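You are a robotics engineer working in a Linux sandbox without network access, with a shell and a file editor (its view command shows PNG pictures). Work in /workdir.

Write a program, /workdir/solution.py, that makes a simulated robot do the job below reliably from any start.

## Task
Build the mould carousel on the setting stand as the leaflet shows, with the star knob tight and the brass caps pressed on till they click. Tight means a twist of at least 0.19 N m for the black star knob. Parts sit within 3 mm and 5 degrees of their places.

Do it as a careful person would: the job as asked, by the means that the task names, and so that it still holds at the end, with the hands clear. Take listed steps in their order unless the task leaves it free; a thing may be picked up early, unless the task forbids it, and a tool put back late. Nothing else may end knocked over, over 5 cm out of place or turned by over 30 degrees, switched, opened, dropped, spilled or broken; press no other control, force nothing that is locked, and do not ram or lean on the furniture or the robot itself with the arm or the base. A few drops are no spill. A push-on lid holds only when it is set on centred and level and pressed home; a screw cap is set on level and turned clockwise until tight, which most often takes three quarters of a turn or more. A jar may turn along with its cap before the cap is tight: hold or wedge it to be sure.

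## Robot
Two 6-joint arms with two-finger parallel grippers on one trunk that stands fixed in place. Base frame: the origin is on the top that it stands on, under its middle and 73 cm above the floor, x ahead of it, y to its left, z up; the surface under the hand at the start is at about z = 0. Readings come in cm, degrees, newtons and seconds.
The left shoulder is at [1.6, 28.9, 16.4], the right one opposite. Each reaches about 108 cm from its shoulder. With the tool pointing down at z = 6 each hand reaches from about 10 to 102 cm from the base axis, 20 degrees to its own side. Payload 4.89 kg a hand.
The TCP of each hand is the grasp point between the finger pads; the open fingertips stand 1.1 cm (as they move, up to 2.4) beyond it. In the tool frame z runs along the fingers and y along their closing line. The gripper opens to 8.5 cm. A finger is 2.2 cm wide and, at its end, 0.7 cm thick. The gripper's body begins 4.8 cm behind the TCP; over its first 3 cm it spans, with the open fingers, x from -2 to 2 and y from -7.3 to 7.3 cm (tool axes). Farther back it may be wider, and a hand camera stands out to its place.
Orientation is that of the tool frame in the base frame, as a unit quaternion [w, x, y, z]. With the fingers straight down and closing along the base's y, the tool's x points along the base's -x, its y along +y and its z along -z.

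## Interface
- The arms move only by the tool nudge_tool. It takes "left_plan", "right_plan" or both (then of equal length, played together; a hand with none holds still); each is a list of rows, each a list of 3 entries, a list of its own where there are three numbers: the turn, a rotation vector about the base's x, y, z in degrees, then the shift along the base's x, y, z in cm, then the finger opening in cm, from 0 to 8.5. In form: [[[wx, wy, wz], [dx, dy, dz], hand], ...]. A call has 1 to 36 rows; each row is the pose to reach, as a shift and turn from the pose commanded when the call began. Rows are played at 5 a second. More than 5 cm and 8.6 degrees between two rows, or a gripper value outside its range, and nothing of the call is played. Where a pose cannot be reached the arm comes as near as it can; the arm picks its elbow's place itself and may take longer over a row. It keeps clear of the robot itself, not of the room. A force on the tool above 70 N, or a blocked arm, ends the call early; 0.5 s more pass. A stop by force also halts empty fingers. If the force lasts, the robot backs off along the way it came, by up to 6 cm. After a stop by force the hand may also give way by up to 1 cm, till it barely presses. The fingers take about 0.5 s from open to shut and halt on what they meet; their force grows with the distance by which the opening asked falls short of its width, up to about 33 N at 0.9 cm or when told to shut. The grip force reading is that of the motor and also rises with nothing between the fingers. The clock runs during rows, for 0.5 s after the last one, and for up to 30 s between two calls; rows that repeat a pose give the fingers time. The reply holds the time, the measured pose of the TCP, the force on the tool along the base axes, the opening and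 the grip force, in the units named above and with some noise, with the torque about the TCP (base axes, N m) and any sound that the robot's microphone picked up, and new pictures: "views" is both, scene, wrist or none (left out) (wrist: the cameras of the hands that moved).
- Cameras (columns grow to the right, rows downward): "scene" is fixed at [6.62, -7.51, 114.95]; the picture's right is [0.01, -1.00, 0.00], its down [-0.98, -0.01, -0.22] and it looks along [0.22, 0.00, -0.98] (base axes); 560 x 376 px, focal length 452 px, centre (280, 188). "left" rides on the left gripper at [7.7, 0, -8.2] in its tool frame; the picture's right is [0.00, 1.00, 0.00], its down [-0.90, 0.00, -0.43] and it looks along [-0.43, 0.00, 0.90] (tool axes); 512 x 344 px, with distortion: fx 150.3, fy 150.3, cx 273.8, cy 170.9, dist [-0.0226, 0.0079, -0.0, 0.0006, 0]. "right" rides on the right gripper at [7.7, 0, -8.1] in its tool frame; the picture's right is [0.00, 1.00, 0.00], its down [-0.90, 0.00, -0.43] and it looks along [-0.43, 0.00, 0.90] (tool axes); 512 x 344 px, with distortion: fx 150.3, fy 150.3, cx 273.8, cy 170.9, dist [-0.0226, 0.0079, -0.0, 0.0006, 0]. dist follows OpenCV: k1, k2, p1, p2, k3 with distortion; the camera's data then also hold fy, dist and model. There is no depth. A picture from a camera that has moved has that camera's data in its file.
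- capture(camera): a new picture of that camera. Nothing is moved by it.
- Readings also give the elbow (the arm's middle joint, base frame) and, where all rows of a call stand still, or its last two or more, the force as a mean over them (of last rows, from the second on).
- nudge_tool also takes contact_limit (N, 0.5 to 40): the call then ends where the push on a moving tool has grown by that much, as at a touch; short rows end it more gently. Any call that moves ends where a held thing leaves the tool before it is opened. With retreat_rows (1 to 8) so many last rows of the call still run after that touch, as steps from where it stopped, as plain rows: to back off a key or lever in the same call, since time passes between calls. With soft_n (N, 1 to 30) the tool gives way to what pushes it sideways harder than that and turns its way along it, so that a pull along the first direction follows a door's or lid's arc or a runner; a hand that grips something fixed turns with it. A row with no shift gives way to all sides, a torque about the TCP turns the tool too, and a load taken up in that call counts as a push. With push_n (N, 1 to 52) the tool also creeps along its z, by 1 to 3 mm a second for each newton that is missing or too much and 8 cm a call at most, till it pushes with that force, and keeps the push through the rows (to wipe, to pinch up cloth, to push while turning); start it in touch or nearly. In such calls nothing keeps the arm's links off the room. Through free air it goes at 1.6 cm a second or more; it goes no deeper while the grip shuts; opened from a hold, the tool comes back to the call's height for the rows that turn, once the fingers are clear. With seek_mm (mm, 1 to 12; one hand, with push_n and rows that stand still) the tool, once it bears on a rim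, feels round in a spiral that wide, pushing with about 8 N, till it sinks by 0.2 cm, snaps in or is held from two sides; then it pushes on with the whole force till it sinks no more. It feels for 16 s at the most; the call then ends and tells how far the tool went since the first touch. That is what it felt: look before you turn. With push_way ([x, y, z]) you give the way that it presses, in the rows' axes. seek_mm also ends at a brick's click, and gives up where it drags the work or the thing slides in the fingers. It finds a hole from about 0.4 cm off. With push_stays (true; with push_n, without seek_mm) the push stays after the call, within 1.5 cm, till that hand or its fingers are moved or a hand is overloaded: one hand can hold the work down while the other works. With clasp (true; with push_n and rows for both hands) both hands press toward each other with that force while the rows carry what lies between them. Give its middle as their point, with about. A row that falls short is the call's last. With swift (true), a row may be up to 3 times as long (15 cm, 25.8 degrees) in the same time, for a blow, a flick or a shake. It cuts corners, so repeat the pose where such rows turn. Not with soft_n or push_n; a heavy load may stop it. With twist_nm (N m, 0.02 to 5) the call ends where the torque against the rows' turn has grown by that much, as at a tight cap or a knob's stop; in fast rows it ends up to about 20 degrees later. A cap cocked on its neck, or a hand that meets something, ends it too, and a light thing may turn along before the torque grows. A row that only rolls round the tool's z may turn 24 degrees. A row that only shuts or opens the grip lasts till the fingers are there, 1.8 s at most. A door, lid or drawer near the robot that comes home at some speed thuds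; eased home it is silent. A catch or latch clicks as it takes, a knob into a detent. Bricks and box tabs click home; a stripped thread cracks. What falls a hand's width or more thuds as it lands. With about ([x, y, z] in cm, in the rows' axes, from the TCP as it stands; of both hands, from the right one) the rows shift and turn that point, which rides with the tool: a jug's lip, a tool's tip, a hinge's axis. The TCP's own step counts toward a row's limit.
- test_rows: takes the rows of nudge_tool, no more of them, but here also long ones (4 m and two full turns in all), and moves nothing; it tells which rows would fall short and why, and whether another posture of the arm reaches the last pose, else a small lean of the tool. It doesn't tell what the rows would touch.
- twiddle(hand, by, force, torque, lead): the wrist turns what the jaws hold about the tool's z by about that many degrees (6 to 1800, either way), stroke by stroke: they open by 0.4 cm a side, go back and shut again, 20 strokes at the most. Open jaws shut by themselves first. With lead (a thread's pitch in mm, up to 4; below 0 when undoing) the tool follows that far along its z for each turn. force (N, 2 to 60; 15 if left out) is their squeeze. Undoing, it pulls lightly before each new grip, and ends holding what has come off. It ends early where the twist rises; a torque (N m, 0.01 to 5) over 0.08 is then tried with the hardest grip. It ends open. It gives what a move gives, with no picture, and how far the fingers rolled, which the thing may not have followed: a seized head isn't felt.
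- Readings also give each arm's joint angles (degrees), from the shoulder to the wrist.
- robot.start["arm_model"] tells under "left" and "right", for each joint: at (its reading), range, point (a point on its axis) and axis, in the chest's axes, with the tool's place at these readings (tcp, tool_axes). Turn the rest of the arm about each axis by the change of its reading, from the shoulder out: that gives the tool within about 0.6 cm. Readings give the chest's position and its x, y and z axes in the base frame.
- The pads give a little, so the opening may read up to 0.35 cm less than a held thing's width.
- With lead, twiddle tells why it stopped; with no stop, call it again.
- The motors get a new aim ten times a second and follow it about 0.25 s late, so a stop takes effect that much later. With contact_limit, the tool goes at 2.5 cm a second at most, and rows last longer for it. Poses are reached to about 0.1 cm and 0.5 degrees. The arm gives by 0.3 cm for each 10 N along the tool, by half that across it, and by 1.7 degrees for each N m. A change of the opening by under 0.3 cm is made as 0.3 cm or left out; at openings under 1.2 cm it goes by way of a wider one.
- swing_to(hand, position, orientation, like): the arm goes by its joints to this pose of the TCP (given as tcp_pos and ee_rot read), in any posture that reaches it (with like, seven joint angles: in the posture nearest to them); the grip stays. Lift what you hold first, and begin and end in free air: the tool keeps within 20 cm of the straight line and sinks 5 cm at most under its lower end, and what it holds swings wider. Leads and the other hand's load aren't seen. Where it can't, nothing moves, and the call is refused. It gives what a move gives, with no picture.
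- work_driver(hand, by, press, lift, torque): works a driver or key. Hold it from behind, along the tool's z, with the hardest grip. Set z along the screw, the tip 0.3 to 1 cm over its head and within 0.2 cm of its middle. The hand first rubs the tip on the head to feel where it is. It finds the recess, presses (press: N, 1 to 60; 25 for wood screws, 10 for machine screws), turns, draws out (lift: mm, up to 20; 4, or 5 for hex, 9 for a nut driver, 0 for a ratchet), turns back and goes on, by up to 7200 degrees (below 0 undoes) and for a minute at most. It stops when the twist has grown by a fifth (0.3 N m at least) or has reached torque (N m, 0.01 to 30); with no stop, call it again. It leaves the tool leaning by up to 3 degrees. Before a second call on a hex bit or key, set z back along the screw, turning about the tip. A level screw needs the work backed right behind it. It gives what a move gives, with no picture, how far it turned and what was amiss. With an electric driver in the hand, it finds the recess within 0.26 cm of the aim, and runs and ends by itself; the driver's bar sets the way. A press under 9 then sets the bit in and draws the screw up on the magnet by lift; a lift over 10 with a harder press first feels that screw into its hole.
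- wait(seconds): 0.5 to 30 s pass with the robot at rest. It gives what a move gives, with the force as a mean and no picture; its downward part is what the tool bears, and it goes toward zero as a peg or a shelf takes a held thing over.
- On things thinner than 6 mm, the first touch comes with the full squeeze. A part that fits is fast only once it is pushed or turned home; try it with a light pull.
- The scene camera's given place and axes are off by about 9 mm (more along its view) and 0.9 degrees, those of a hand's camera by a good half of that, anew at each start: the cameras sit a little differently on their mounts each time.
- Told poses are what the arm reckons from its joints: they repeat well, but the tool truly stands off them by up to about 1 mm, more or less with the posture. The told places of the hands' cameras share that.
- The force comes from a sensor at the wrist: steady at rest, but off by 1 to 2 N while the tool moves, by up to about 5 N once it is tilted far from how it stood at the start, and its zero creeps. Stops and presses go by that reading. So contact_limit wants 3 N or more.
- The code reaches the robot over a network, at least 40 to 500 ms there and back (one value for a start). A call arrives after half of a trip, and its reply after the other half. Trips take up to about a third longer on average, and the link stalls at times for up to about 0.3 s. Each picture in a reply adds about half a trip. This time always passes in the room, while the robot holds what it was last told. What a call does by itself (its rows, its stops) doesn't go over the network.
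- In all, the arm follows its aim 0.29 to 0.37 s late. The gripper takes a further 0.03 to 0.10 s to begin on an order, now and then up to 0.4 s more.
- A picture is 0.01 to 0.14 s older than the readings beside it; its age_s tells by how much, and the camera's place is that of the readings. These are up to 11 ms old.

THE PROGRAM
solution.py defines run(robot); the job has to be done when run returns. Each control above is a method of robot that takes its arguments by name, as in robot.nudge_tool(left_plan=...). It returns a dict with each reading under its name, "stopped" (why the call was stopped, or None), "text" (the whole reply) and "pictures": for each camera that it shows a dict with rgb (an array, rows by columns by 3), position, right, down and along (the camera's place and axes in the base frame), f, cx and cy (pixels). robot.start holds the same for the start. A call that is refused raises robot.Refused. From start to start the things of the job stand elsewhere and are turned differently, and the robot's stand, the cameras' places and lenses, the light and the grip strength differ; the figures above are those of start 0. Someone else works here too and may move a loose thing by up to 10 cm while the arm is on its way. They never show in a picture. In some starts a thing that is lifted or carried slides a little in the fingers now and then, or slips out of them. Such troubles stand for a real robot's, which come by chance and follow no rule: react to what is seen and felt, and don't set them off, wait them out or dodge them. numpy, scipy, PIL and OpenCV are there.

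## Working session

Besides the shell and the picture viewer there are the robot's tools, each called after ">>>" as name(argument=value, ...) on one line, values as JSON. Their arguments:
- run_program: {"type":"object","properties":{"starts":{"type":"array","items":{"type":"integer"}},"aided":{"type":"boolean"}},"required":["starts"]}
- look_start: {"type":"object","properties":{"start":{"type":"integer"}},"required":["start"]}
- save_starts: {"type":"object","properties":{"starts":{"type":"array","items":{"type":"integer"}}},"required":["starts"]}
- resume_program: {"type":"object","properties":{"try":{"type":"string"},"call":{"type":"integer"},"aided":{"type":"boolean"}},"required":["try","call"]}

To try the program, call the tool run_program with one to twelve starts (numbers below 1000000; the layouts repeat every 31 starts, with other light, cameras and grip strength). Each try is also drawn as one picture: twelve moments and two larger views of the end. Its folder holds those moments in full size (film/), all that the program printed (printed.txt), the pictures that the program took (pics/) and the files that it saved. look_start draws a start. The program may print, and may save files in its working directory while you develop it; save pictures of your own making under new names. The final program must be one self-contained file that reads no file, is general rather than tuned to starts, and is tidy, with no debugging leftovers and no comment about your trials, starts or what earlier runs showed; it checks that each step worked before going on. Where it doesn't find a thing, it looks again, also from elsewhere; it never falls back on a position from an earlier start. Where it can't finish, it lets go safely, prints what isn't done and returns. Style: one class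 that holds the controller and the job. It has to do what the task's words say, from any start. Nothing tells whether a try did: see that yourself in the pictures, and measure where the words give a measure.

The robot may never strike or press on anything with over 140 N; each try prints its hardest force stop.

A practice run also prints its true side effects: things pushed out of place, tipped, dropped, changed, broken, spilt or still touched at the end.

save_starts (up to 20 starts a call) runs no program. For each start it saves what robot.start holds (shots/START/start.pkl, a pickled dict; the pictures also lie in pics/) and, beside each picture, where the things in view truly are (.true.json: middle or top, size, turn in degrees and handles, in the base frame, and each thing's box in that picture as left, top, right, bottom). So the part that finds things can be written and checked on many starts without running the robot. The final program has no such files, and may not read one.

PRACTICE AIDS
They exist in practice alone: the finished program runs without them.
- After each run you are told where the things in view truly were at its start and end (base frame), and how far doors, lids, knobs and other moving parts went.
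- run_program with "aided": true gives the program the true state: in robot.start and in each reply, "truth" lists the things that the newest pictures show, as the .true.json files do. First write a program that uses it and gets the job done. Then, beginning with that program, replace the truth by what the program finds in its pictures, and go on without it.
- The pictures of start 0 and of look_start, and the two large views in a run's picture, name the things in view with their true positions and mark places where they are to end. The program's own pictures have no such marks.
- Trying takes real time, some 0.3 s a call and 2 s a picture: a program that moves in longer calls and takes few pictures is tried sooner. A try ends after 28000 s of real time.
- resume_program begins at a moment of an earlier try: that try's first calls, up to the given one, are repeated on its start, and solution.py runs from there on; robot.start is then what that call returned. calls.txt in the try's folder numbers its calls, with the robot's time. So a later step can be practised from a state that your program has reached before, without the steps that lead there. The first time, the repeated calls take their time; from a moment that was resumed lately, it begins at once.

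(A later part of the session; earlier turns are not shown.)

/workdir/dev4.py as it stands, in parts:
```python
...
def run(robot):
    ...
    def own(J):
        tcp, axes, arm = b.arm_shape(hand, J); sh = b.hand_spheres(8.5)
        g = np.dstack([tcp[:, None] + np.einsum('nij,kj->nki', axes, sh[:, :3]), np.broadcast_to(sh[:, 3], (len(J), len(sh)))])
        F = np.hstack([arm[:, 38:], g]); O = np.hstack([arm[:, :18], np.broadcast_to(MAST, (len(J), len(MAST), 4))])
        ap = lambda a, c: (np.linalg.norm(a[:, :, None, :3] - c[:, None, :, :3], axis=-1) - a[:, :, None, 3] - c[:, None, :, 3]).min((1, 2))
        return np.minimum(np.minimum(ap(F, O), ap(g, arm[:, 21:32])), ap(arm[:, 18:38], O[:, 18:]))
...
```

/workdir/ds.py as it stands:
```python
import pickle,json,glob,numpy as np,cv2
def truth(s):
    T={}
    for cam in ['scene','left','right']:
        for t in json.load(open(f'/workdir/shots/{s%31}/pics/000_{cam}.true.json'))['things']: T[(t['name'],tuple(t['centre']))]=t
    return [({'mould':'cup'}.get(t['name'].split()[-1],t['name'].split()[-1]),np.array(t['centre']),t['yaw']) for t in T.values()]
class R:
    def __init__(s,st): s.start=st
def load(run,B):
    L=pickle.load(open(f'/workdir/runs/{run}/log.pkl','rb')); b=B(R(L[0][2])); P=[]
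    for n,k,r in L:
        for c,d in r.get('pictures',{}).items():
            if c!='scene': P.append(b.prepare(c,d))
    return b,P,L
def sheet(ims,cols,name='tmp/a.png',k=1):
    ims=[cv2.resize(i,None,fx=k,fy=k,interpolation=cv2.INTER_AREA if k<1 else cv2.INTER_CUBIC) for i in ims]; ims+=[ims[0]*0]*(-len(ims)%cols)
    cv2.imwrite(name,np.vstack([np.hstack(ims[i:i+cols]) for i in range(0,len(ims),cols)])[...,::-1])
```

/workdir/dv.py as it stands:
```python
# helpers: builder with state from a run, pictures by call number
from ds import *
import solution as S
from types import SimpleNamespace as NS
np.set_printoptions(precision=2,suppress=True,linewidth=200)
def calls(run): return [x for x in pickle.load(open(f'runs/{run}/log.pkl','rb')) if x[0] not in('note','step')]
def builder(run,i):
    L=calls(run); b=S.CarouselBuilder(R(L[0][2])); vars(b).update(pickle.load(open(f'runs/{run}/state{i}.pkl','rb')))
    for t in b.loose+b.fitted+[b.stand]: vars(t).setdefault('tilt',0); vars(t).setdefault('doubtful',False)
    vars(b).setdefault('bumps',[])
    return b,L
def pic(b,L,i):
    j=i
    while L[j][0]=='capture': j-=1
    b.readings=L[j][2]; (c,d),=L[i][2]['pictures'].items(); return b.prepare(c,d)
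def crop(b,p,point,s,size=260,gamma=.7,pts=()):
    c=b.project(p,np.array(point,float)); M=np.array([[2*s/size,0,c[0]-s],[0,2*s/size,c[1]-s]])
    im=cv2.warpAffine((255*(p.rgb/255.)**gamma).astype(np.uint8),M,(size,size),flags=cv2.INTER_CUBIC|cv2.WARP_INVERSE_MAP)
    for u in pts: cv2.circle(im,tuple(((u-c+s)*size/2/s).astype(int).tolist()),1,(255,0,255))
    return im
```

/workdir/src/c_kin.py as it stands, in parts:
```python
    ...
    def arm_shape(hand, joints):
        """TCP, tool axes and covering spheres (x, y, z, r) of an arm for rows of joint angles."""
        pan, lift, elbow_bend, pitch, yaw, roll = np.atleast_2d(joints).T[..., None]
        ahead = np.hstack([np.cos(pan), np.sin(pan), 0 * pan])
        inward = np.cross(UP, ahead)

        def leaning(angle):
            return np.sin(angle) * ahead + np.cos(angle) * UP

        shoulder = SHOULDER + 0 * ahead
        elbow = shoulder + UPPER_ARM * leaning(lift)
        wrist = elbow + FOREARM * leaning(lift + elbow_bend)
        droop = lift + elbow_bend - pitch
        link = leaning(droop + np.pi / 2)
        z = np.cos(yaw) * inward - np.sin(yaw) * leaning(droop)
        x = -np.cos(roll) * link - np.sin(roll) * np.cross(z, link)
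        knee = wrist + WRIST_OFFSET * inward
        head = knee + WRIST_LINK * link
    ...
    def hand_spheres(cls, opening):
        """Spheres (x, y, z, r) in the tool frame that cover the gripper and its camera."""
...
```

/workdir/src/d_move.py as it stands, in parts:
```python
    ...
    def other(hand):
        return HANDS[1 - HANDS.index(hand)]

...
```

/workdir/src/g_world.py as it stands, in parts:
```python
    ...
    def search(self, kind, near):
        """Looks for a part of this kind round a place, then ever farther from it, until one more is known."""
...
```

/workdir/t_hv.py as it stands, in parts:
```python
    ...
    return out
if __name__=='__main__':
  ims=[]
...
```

>>> run_program(starts=[0])

```text
start 0: the program ran to its end; ended at 144 s after 701 calls; force stops 0; side effects: none; picture: runs/017_start0/film.png
truly, at the start (base frame, cm): bronze thrust collar middle [49.4, 27.7, 0.5], turned 98.0 degrees; carousel plate middle [32.2, 20.5, 3.5], turned 180.0 degrees; red spacer sleeve middle [29.0, 7.4, 1.5], turned -177.0 degrees; clamp washer middle [50.1, 34.3, 0.4], turned -83.0 degrees; blue seat ring middle [22.1, 5.1, 0.5], turned 139.0 degrees; nylon cup mould middle [37.0, -10.2, 2.3], turned 57.0 degrees; blue seat ring middle [32.0, -25.7, 0.5], turned 166.0 degrees; nylon cup mould middle [48.5, -32.9, 2.3], turned 108.0 degrees; blue seat ring middle [22.0, -34.2, 0.5], turned -157.0 degrees; nylon cup mould middle [24.7, -3.3, 2.3], turned 98.0 degrees; blue seat ring middle [20.5, -44.1, 0.5], turned 29.0 degrees; nylon cup mould middle [8.0, -23.2, 2.3], turned -51.0 degrees; blue seat ring middle [22.3, -13.3, 0.5], turned -69.0 degrees; nylon cup mould middle [42.0, -46.8, 2.3], turned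 -167.0 degrees; brass mould cap middle [38.7, -18.8, 0.7], turned 174.0 degrees; brass mould cap middle [57.1, -36.5, 0.7], turned -55.0 degrees
truly, at the end (base frame, cm): bronze thrust collar middle [49.4, 27.7, 0.5], turned 98.0 degrees; carousel plate middle [32.2, 20.5, 3.5], turned 180.0 degrees; red spacer sleeve middle [29.0, 7.4, 1.5], turned -177.0 degrees; clamp washer middle [50.1, 34.3, 0.4], turned -83.0 degrees; blue seat ring middle [22.1, 5.1, 0.5], turned 139.0 degrees; nylon cup mould middle [37.0, -10.2, 2.3], turned 57.0 degrees; blue seat ring middle [32.0, -25.7, 0.5], turned 166.0 degrees; nylon cup mould middle [48.5, -32.9, 2.3], turned 108.0 degrees; blue seat ring middle [22.0, -34.2, 0.5], turned -157.0 degrees; nylon cup mould middle [24.7, -3.3, 2.3], turned 98.0 degrees; blue seat ring middle [20.5, -44.1, 0.5], turned 29.0 degrees; nylon cup mould middle [8.0, -23.2, 2.3], turned -51.0 degrees; blue seat ring middle [22.3, -13.3, 0.5], turned -69.0 degrees; nylon cup mould middle [42.0, -46.8, 2.3], turned -167.0 degrees; brass mould cap middle [38.7, -18.8, 0.7], turned 174.0 degrees; brass mould cap middle [57.1, -36.5, 0.7], turned -55.0 degrees
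```

```bash
cd /workdir && python3 - <<'EOF'
import pickle,re,collections
P=pickle.load(open('runs/017_start0/probe.pkl','rb'))
c=collections.Counter(re.sub(r'[\d.]+','N',t)[:150] for W,t in P)
for k,v in c.most_common(8): print(v,k)
print(P[0][1]); print(P[1][1])
EOF
```

```text
205 every row is in reach
70 right hand would fall short: row N, N (row N: the arm would meet the robot's body; short by N cm and N degrees; no clear posture reaches the last pose
59 right hand would fall short: row N, N, N (row N: the arm would meet the robot's body; short by N cm and N degrees; no clear posture reaches the last p
54 right hand would fall short: row N, N, N, N (row N: the arm would meet the robot's body; short by N cm and N degrees; no clear posture reaches the las
50 right hand would fall short: row N, N, N, N, N (row N: the arm would meet the robot's body; short by N cm and N degrees; no clear posture reaches the 
39 right hand would fall short: row N (row N: the arm would meet the robot's body; short by N cm and N degrees; no clear posture reaches the last pose fr
39 right hand would fall short: row N, N, N, N, N, N, N, N, N, N, N, N, N, N, N, N, N, N, N, N, N, N, N, N, N, N, N, N, N (row N: joint N at its end (N i
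30 right hand would fall short: row N, N, N, N, N, N, N, N (row N: the arm would meet the robot's body; short by N cm and N degrees; no clear posture rea
every row is in reach
right hand would fall short: row 35, 36 (row 35: the arm would meet the robot's body; short by 0.4 cm and 0.0 degrees; no clear posture reaches the last pose from here; it does with the tool turned by [-15.0, 0.0, 0.0] degrees about the base axes)
```

```bash
cd /workdir && cat > t_self.py <<'EOF'
from dv import *
import re,collections
B=S.CarouselBuilder
P=pickle.load(open('runs/017_start0/probe.pkl','rb'))
ok=[];bad=[];other=collections.Counter()
for W,t in P:
    if t.startswith('every'): ok+=list(W[-8:]); continue
    m=re.search(r'\(row (\d+): ([^;]*); short by ([\d.]+) cm and ([\d.]+)',t)
    if not m: other[t[:80]]+=1; continue
    i=int(m[1])-1
    if 'meet' not in m[2] or i<9:
        other[re.sub(r'[-\d.]+ (?!at)','N ',m[2])[:60]]+=1
        if other.total()<8: print(i,m[2],np.degrees(W[i]).round())
        continue
    bad.append(W[i]); ok+=list(W[max(i-4,8):i-1])
print(other); ok=np.array(ok); bad=np.array(bad); print(len(ok),len(bad))
def groups(J):
    tcp,axes,arm=B.arm_shape('right',J); sh=B.hand_spheres(8.5)
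    g=np.dstack([tcp[:,None]+np.einsum('nij,kj->nki',axes,sh[:,:3]),np.broadcast_to(sh[:,3],(len(J),len(sh)))])
    F=np.hstack([arm,g,np.broadcast_to(S.MAST,(len(J),11,4))]); out={}
    tips=[47+k for k in list(range(9))+list(range(18,27))]; kn=[47+k for k in list(range(9,18))+list(range(27,36))]
    for A,n0 in((range(21,32),'fore'),(range(34,38),'w1'),(range(38,42),'w2'),(range(42,47),'head'),(tips,'tips'),(kn,'knuck'),((83,84),'body'),((85,86),'cam')):
        for C,n1 in(((0,),'foot'),(range(1,4),'base'),(range(4,7),'shoulder'),(range(7,18),'upper'),(range(21,32),'fore'),(range(87,98),'mast')):
            if (n0=='fore' and n1=='upper') or (n1=='fore' and n0 in('fore','w1','w2','head')): continue
            A=list(A);C=list(C)
            out[n0+'-'+n1]=(np.linalg.norm(F[:,A,None,:3]-F[:,None,C,:3],axis=-1)-F[:,A,None,3]-F[:,None,C,3]).min((1,2))
    return out
if __name__=='__main__':
    Go,Gb=groups(ok),groups(bad); K=list(Go); Mb=np.array([Gb[k] for k in K]); lo=np.array([np.percentile(Go[k],.5) for k in K])
    who=(Mb-lo[:,None]).argmin(0)
    for i,k in enumerate(K):
        if (who==i).any(): print(f'{k:15s} ok min {lo[i]:.1f}  n {(who==i).sum():3d} bad pct',np.percentile(Mb[i,who==i],[10,50,90,100]))
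EOF
python3 t_self.py
```

```text
5 joint 6 at its end (1 is at the shoulder) [-76. -12. 122.  94.  95. 123.]
7 the arm would meet the other arm [ 76.  34.  83. 116.  90. -78.]
6 joint 6 at its end (1 is at the shoulder) [-122.  -18.  135.  117.   90.   70.]
7 joint 6 at its end (1 is at the shoulder) [  51.   -1.  119.  113.   85. -135.]
6 joint 6 at its end (1 is at the shoulder) [-74. -21. 134. 113.  90. 124.]
7 joint 6 at its end (1 is at the shoulder) [-131.  -21.  136.  115.   90.   56.]
7 joint 6 at its end (1 is at the shoulder) [-115.  -15.  143.  128.   90.   73.]
Counter({'joint 6 at its end (N is at the shoulder)': 93, 'the arm would meet the other arm': 24})
2771 378Traceback (most recent call last):
  File "/workdir/t_self.py", line 29, in <module>
    Go,Gb=groups(ok),groups(bad); K=list(Go); Mb=np.array([Gb[k] for k in K]); lo=np.array([np.percentile(Go[k],.5) for k in K])
          ~~~~~~^^^^
  File "/workdir/t_self.py", line 26, in groups
    out[n0+'-'+n1]=(np.linalg.norm(F[:,A,None,:3]-F[:,None,C,:3],axis=-1)-F[:,A,None,3]-F[:,None,C,3]).min((1,2))
                    ~~~~~~~~~~~~~~~~~~~~~~~~~~~~~~~~~~~~~~~~~~~~~~~~~~~~~^~~~~~~~~~~~~~
ValueError: operands could not be broadcast together with shapes (2771,11,1) (11,2771,1) 
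```

```bash
cd /workdir && ls && cat mk.sh && wc -l src/*.py
```

```text
ba.py
base.py
dev1.py
dev2.py
dev3.py
dev4.py
dev_tail.py
ds.py
dv.py
e1.py
e2.py
e3.py
ed.py
fake.py
geo.py
kin.py
lg.py
mk.sh
old_solution.py
pics
pv.py
runs
shots
sm.py
solution.py
src
src_v1
start0
t_aim.py
t_aim2.py
t_ba.py
t_ba2.py
t_cl.py
t_cl2.py
t_col.py
t_det.py
t_feas.py
t_hv.py
t_knob.py
t_lean.py
t_ov.py
t_pl.py
t_r13.py
t_r13b.py
t_reg.py
t_room.py
t_self.py
t_shape.py
t_why.py
t_world.py
t_x.py
tmp
why.py
x1.py
#!/bin/bash
cat src/*.py "$@" > solution.py
   77 src/a_head.py
   26 src/b_class.py
  132 src/c_kin.py
  225 src/d_move.py
   96 src/e_pic.py
  264 src/f_see.py
  231 src/g_world.py
  174 src/h_pick.py
  278 src/i_fit.py
 1503 total
```

```bash
cd /workdir && cat src/a_head.py src/b_class.py src/c_kin.py
```

```text
"""Builds the mould carousel on its setting stand with two arms and their wrist cameras.

Lengths are in cm, forces in N and angles in degrees (joint angles in radians).
Positions are in the base frame unless a name says otherwise.
"""
from collections import namedtuple
from functools import cache
from types import SimpleNamespace

import cv2
import numpy as np
from scipy import ndimage
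from scipy.optimize import least_squares
from scipy.sparse.csgraph import shortest_path
from scipy.spatial import cKDTree
from scipy.spatial.transform import Rotation

UP = np.array([0.0, 0.0, 1.0])
HANDS = ("left", "right")

# The arms. The left one is the mirror image of the right one.
MIRROR = {"left": np.array([1.0, -1.0, 1.0]), "right": np.ones(3)}
SHOULDER = np.array([6.0, -42.0, 16.4])
UPPER_ARM, FOREARM, WRIST_OFFSET, WRIST_LINK, TOOL_LENGTH = 42.5, 39.2, 13.4, 10.0, 24.2
JOINT_RANGE = np.radians([[-167, 167], [-85, 105], [18, 161], [-55, 265], [20, 160], [-170, 170]])
PARKED = np.radians([0, -22, 42, 20, 90, 0])
LENS = np.array([7.7, 0.0, -8.2])
PALM = 4.8
MAST = np.array([[0, 0, 3, 5.5], [0, 0, 9, 5.5], [5, 0, 13, 4.5], [-2, 0, 16, 5], [-5, 0, 26, 5],
                 [-7, 0, 35, 5], [-9, 0, 44, 5], [-11, 0, 53, 5], [-13, 0, 62, 5], [-14, 0, 71, 6],
                 [-13, 0, 84, 13]], float)

# Least gaps that planned poses keep, and the further gap kept on the way.
WALL_MARGIN, THING_MARGIN, ROBOT_MARGIN, OWN_MARGIN, TRAVEL_MARGIN = 0.9, 0.15, 2.5, 1.2, 1.6
UNSURVEYED_HEIGHT = 27.0
LEAFLET_WIDTH, LEAFLET_LENGTH, LEAFLET_SLOPE = 42.0, 31.0, 60.0

# Views that cover the table: hand, x, distance from the side wall (None: by the right arm's foot), yaw.
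SURVEY_VIEWS = [("right", 22, 20, -90), ("right", 42, 18, 0), ("right", 58, 20, -30), ("right", 35, 42, 90),
                ("right", 22, 45, 170), ("left", 50, 88, 0), ("left", 30, 85, 90), ("left", 25, 60, 180),
                ("left", 45, 55, -60), ("left", 25, None, -140)]

# The parts: radius at the foot and at the top, height, radius of the bore, width between the pads,
# height of the fingertips over the foot when held, height of the foot when fitted, and colour.
# A colour is a range of greenness and one of blueness, both as log ratios against the table's tint.
Part = namedtuple("Part", "foot top height bore width hold seat colour")
GREY = (-0.25, -0.055, -0.17, 0.17)
PARTS = {
    "collar": Part(2.2, 2.14, 1.0, 1.03, 4.4, 0.15, 4.0, (-0.2, 0.05, -2.0, -0.33)),
    "plate": Part(9.33, 9.33, 0.6, 0.0, 4.0, 1.9, 5.0, GREY),
    "sleeve": Part(1.6, 1.56, 3.0, 0.98, 3.2, 1.0, 8.6, (-2.0, -0.14, -3.0, -0.2)),
    "washer": Part(1.9, 1.87, 0.8, 1.02, 3.8, 0.15, 11.6, GREY),
    "knob": Part(2.25, 2.25, 3.2, 0.0, 4.3, 1.2, 12.4, GREY),
    "ring": Part(2.6, 2.55, 0.9, 0.4, 5.2, 0.15, 5.6, (-0.4, 0.05, 0.2, 2.0)),
    "cup": Part(2.3, 1.86, 4.6, 0.38, 4.1, 2.2, 6.5, (-0.11, 0.06, -0.45, -0.12)),
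    "cap": Part(1.3, 1.23, 1.4, 0.0, 2.6, 0.25, 11.1, (-0.11, 0.09, -0.7, -0.13)),
    "stand": Part(9.2, 6.5, 0.65, 0.0, 0.0, 0.0, 0.0, GREY),
}
COUNTS = {"collar": 1, "plate": 1, "sleeve": 1, "washer": 1, "knob": 1, "ring": 5, "cup": 5, "cap": 5}

# How a fallen part may lie. For each tilt: the height of its foot's middle, and of the fingertips that take it.
FALLEN = {"sleeve": {90: (1.6, 0.3)}, "cup": {95.5: (2.29, 0.8), 180: (4.6, 2.2)},
          "cap": {90: (1.3, 0.15), 180: (1.4, 0.25)}, "knob": {90: (2.0, 0.6), 180: (3.2, 0.2)}}
HUB_RADIUS, HUB_HEIGHT = 2.0, 3.6
PIN_CIRCLE, PIN_RADIUS, PIN_HEIGHT = 6.6, 0.3, 7.0
INDEX_CIRCLE, INDEX_TOP = 3.5, 6.1
DISC_RADIUS, DISC_TOP, SPINDLE_RADIUS, SPINDLE_TOP, STUD_RADIUS, STUD_TOP = 4.46, 4.0, 0.9, 11.9, 0.4, 13.15
KNOB_DIP, KNOB_RIM, KNOB_UNDERSIDE, KNOB_HUB, CAP_RIM = 0.38, 2.98, 1.8, 1.3, 1.26
FINGER_HALF_WIDTH, FINGER_GAP = 1.1, 0.8
CLEAR_RADIUS, HOVER = 13.5, 2.5
THREAD_PITCH, KNOB_TWIST = 0.125, 0.28
PITCHES, TURNING_PITCHES = (0, -15, 15, -30, 30, -45, 45), np.arange(-40, 71, 5)
FIFTHS = np.arange(5) * 72.0

# An outline's points lie on the top edge, the bottom edge, a mark on either face (such as a bore), or a flank.
TOP_EDGE, BOTTOM_EDGE, MARK, UNDER_MARK, FLANK = range(5)


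class Setback(Exception):
    """A step did not work; the message says what was seen or felt."""


class CarouselBuilder:
    """The controller of both arms and the job itself."""

    def __init__(self, robot):
        self.robot = robot
        self.readings = robot.start
        self.random = np.random.default_rng(0)
        self.opening = {hand: 8.5 for hand in HANDS}
        self.mount = {camera: np.zeros(6) for camera in HANDS}
        self.table_tint = {}
        self.back_wall = self.side_wall = None
        self.leaflet = self.clutter = self.stand = None
        self.unseen = self.unseen_origin = None
        self.spindle = {}
        self.last_seen = None
        self.bumps = []
        self.loose = []
        self.fitted = []
        self.held = None
        self.clicked = False
        self.twist_zero = 0.0
    # ------------------------------------------------------------------ geometry

    @staticmethod
    def turn(rotation_vector):
        return Rotation.from_rotvec(rotation_vector, degrees=True).as_matrix()

    @staticmethod
    def turn_between(before, after):
        return Rotation.from_matrix(after @ before.T).as_rotvec(degrees=True)

    @staticmethod
    def heading(degrees):
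        """Level unit vectors in these directions."""
        angle = np.radians(degrees)
        return np.stack([np.cos(angle), np.sin(angle), 0 * angle], -1)

    @staticmethod
    def frame(yaw, tilt=0.0):
        """Axes that are tilted about y and then turned about the vertical."""
        return Rotation.from_euler("ZY", np.stack(np.broadcast_arrays(yaw, tilt), -1), degrees=True).as_matrix()

    @staticmethod
    def yaw_of(axes):
        return np.degrees(np.arctan2(-axes[0, 1], axes[1, 1]))

    @classmethod
    def tool(cls, yaw, pitch=0.0):
        """Tool axes: fingers down, the camera looking toward yaw, leant about the closing line."""
        return cls.frame(yaw, pitch) * [-1, 1, -1]

    @staticmethod
    def posture(kind, tilt):
        """The heights of a part's foot, and of the fingertips that take it, when it rests at this tilt."""
        return FALLEN[kind][tilt] if tilt else (0.0, PARTS[kind].hold)

    @classmethod
    def middle(cls, thing):
        """The spot on the table under the middle of a thing."""
        return (thing.place + PARTS[thing.kind].height / 2 * cls.frame(thing.yaw, thing.tilt)[:, 2]) * [1, 1, 0]

    @classmethod
    def foot_for(cls, kind, spot, yaw, tilt):
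        """Where the foot of a part is that rests at this yaw and tilt with its middle over spot."""
        lever = PARTS[kind].height / 2 * cls.frame(yaw, tilt)[..., 2] * [1, 1, 0]
        return spot + cls.posture(kind, tilt)[0] * UP - lever

    @staticmethod
    def extent(thing):
        """Radius and top of an upright cylinder round a thing's middle that covers it."""
        part = PARTS[thing.kind]
        if 0 < thing.tilt < 180:
            return np.hypot(part.foot, part.height / 2) - 0.2, 2 * part.foot
        return part.foot, thing.place[2] + (0 if thing.tilt else part.height)

    @staticmethod
    def fingertip(opening):
        """How far the fingertips stand beyond the TCP at this opening."""
        return np.sqrt(5.75 ** 2 - (opening / 2 - 0.55) ** 2) - 3.3

    @staticmethod
    def arm_shape(hand, joints):
        """TCP, tool axes and covering spheres (x, y, z, r) of an arm for rows of joint angles."""
        pan, lift, elbow_bend, pitch, yaw, roll = np.atleast_2d(joints).T[..., None]
        ahead = np.hstack([np.cos(pan), np.sin(pan), 0 * pan])
        inward = np.cross(UP, ahead)

        def leaning(angle):
            return np.sin(angle) * ahead + np.cos(angle) * UP

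        shoulder = SHOULDER + 0 * ahead
        elbow = shoulder + UPPER_ARM * leaning(lift)
        wrist = elbow + FOREARM * leaning(lift + elbow_bend)
        droop = lift + elbow_bend - pitch
        link = leaning(droop + np.pi / 2)
        z = np.cos(yaw) * inward - np.sin(yaw) * leaning(droop)
        x = -np.cos(roll) * link - np.sin(roll) * np.cross(z, link)
        knee = wrist + WRIST_OFFSET * inward
        head = knee + WRIST_LINK * link
        capsules = [(shoulder - 14 * UP, shoulder - 13 * UP, 7.6, 1),
                    (shoulder - 7 * UP, shoulder + 2 * UP, 6.2, 3),
                    (shoulder + 7 * inward, shoulder + 15.8 * inward, 6.2, 3),
                    (shoulder + 13.8 * inward, elbow + 13.8 * inward, 5.3, 11),
                    (elbow + 2.7 * inward, elbow + 14.7 * inward, 5.8, 3),
                    (elbow + 0.7 * inward, wrist + 0.7 * inward, 4.3, 11),
                    (wrist + 1.3 * inward + leaning(lift + elbow_bend), wrist, 7.0, 1),
                    (knee - 1.2 * link, knee, 5.2, 1),
                    (wrist - 1.3 * inward, wrist + 12.7 * inward, 4.4, 4),
                    (knee - link, head + link, 4.4, 4),
                    (head - 2 * z, head + 11 * z, 4.4, 5)]
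        centres = np.concatenate([a[:, None] + np.linspace(0, 1, n)[:, None] * (b - a)[:, None]
                                  for a, b, _, n in capsules], 1) * MIRROR[hand]
        radii = np.concatenate([[r] * n for _, _, r, n in capsules])
        spheres = np.dstack([centres, np.broadcast_to(radii, centres.shape[:2])])
        tcp, x, z = (v * MIRROR[hand] for v in (head + TOOL_LENGTH * z, x, z))
        return tcp, np.stack([x, np.cross(z, x), z], 2), spheres

    @staticmethod
    def joints_for(hand, tcp, axes):
        """Joint angles for rows of poses; a row is NaN where the pose is out of reach."""
        x, z = (np.reshape(axes, (-1, 3, 3))[:, :, k] * MIRROR[hand] for k in (0, 2))
        head = np.atleast_2d(tcp) * MIRROR[hand] - TOOL_LENGTH * z - SHOULDER

        def dot(a, b):
            return (a * b).sum(1)

        with np.errstate(invalid="ignore"):
            pan = np.arctan2(head[:, 1], head[:, 0]) - np.arcsin(WRIST_OFFSET / np.hypot(*head.T[:2]))
            ahead = np.stack([np.cos(pan), np.sin(pan), 0 * pan], 1)
            yaw = np.arccos(dot(z, np.cross(UP, ahead)))
            droop = np.arctan2(-dot(z, ahead), -z[:, 2])
            link = np.cos(droop)[:, None] * ahead - np.sin(droop)[:, None] * UP
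            out, high = dot(head - WRIST_LINK * link, ahead), (head - WRIST_LINK * link)[:, 2]
            bend = np.arccos((out ** 2 + high ** 2 - UPPER_ARM ** 2 - FOREARM ** 2)
                             / (2 * UPPER_ARM * FOREARM))
            lift = np.arctan2(out, high) - np.arctan2(FOREARM * np.sin(bend),
                                                      UPPER_ARM + FOREARM * np.cos(bend))
            roll = np.arctan2(-dot(x, np.cross(z, link)), -dot(x, link))
        joints = np.stack([pan, lift, bend, lift + bend - droop, yaw, roll], 1)
        joints[~((joints > JOINT_RANGE[:, 0]) & (joints < JOINT_RANGE[:, 1])).all(1)] = np.nan
        return joints

    @classmethod
    def hand_spheres(cls, opening):
        """Spheres (x, y, z, r) in the tool frame that cover the gripper and its camera."""
        tip, half = cls.fingertip(opening), opening / 2
        side = [(x, half + 0.38, tip - h, 0.45) for x in (-0.7, 0, 0.7) for h in (0.4, 1.1, 1.8)]
        side += [(x, half + y, tip - h, r) for x in (-0.55, 0.55)
                 for y, h, r in ((0.7, 2.7, 0.85), (1.1, 3.8, 1.0), (2.2, 5.1, 1.1))]
        side += [(0, 5.6, -6.6, 1.7), (0, 5.6, -8.8, 1.7), (0, half / 2 + 1.2, -6.2, 2.0)]
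        middle = [(0, 0, -6.8, 2.0), (0, 0, -10.2, 4.0), (8.2, 0, -9.3, 3.1), (5, 0, -12.5, 2.3)]
        return np.vstack([side, np.array(side) * [1, -1, 1, 1], middle])
```

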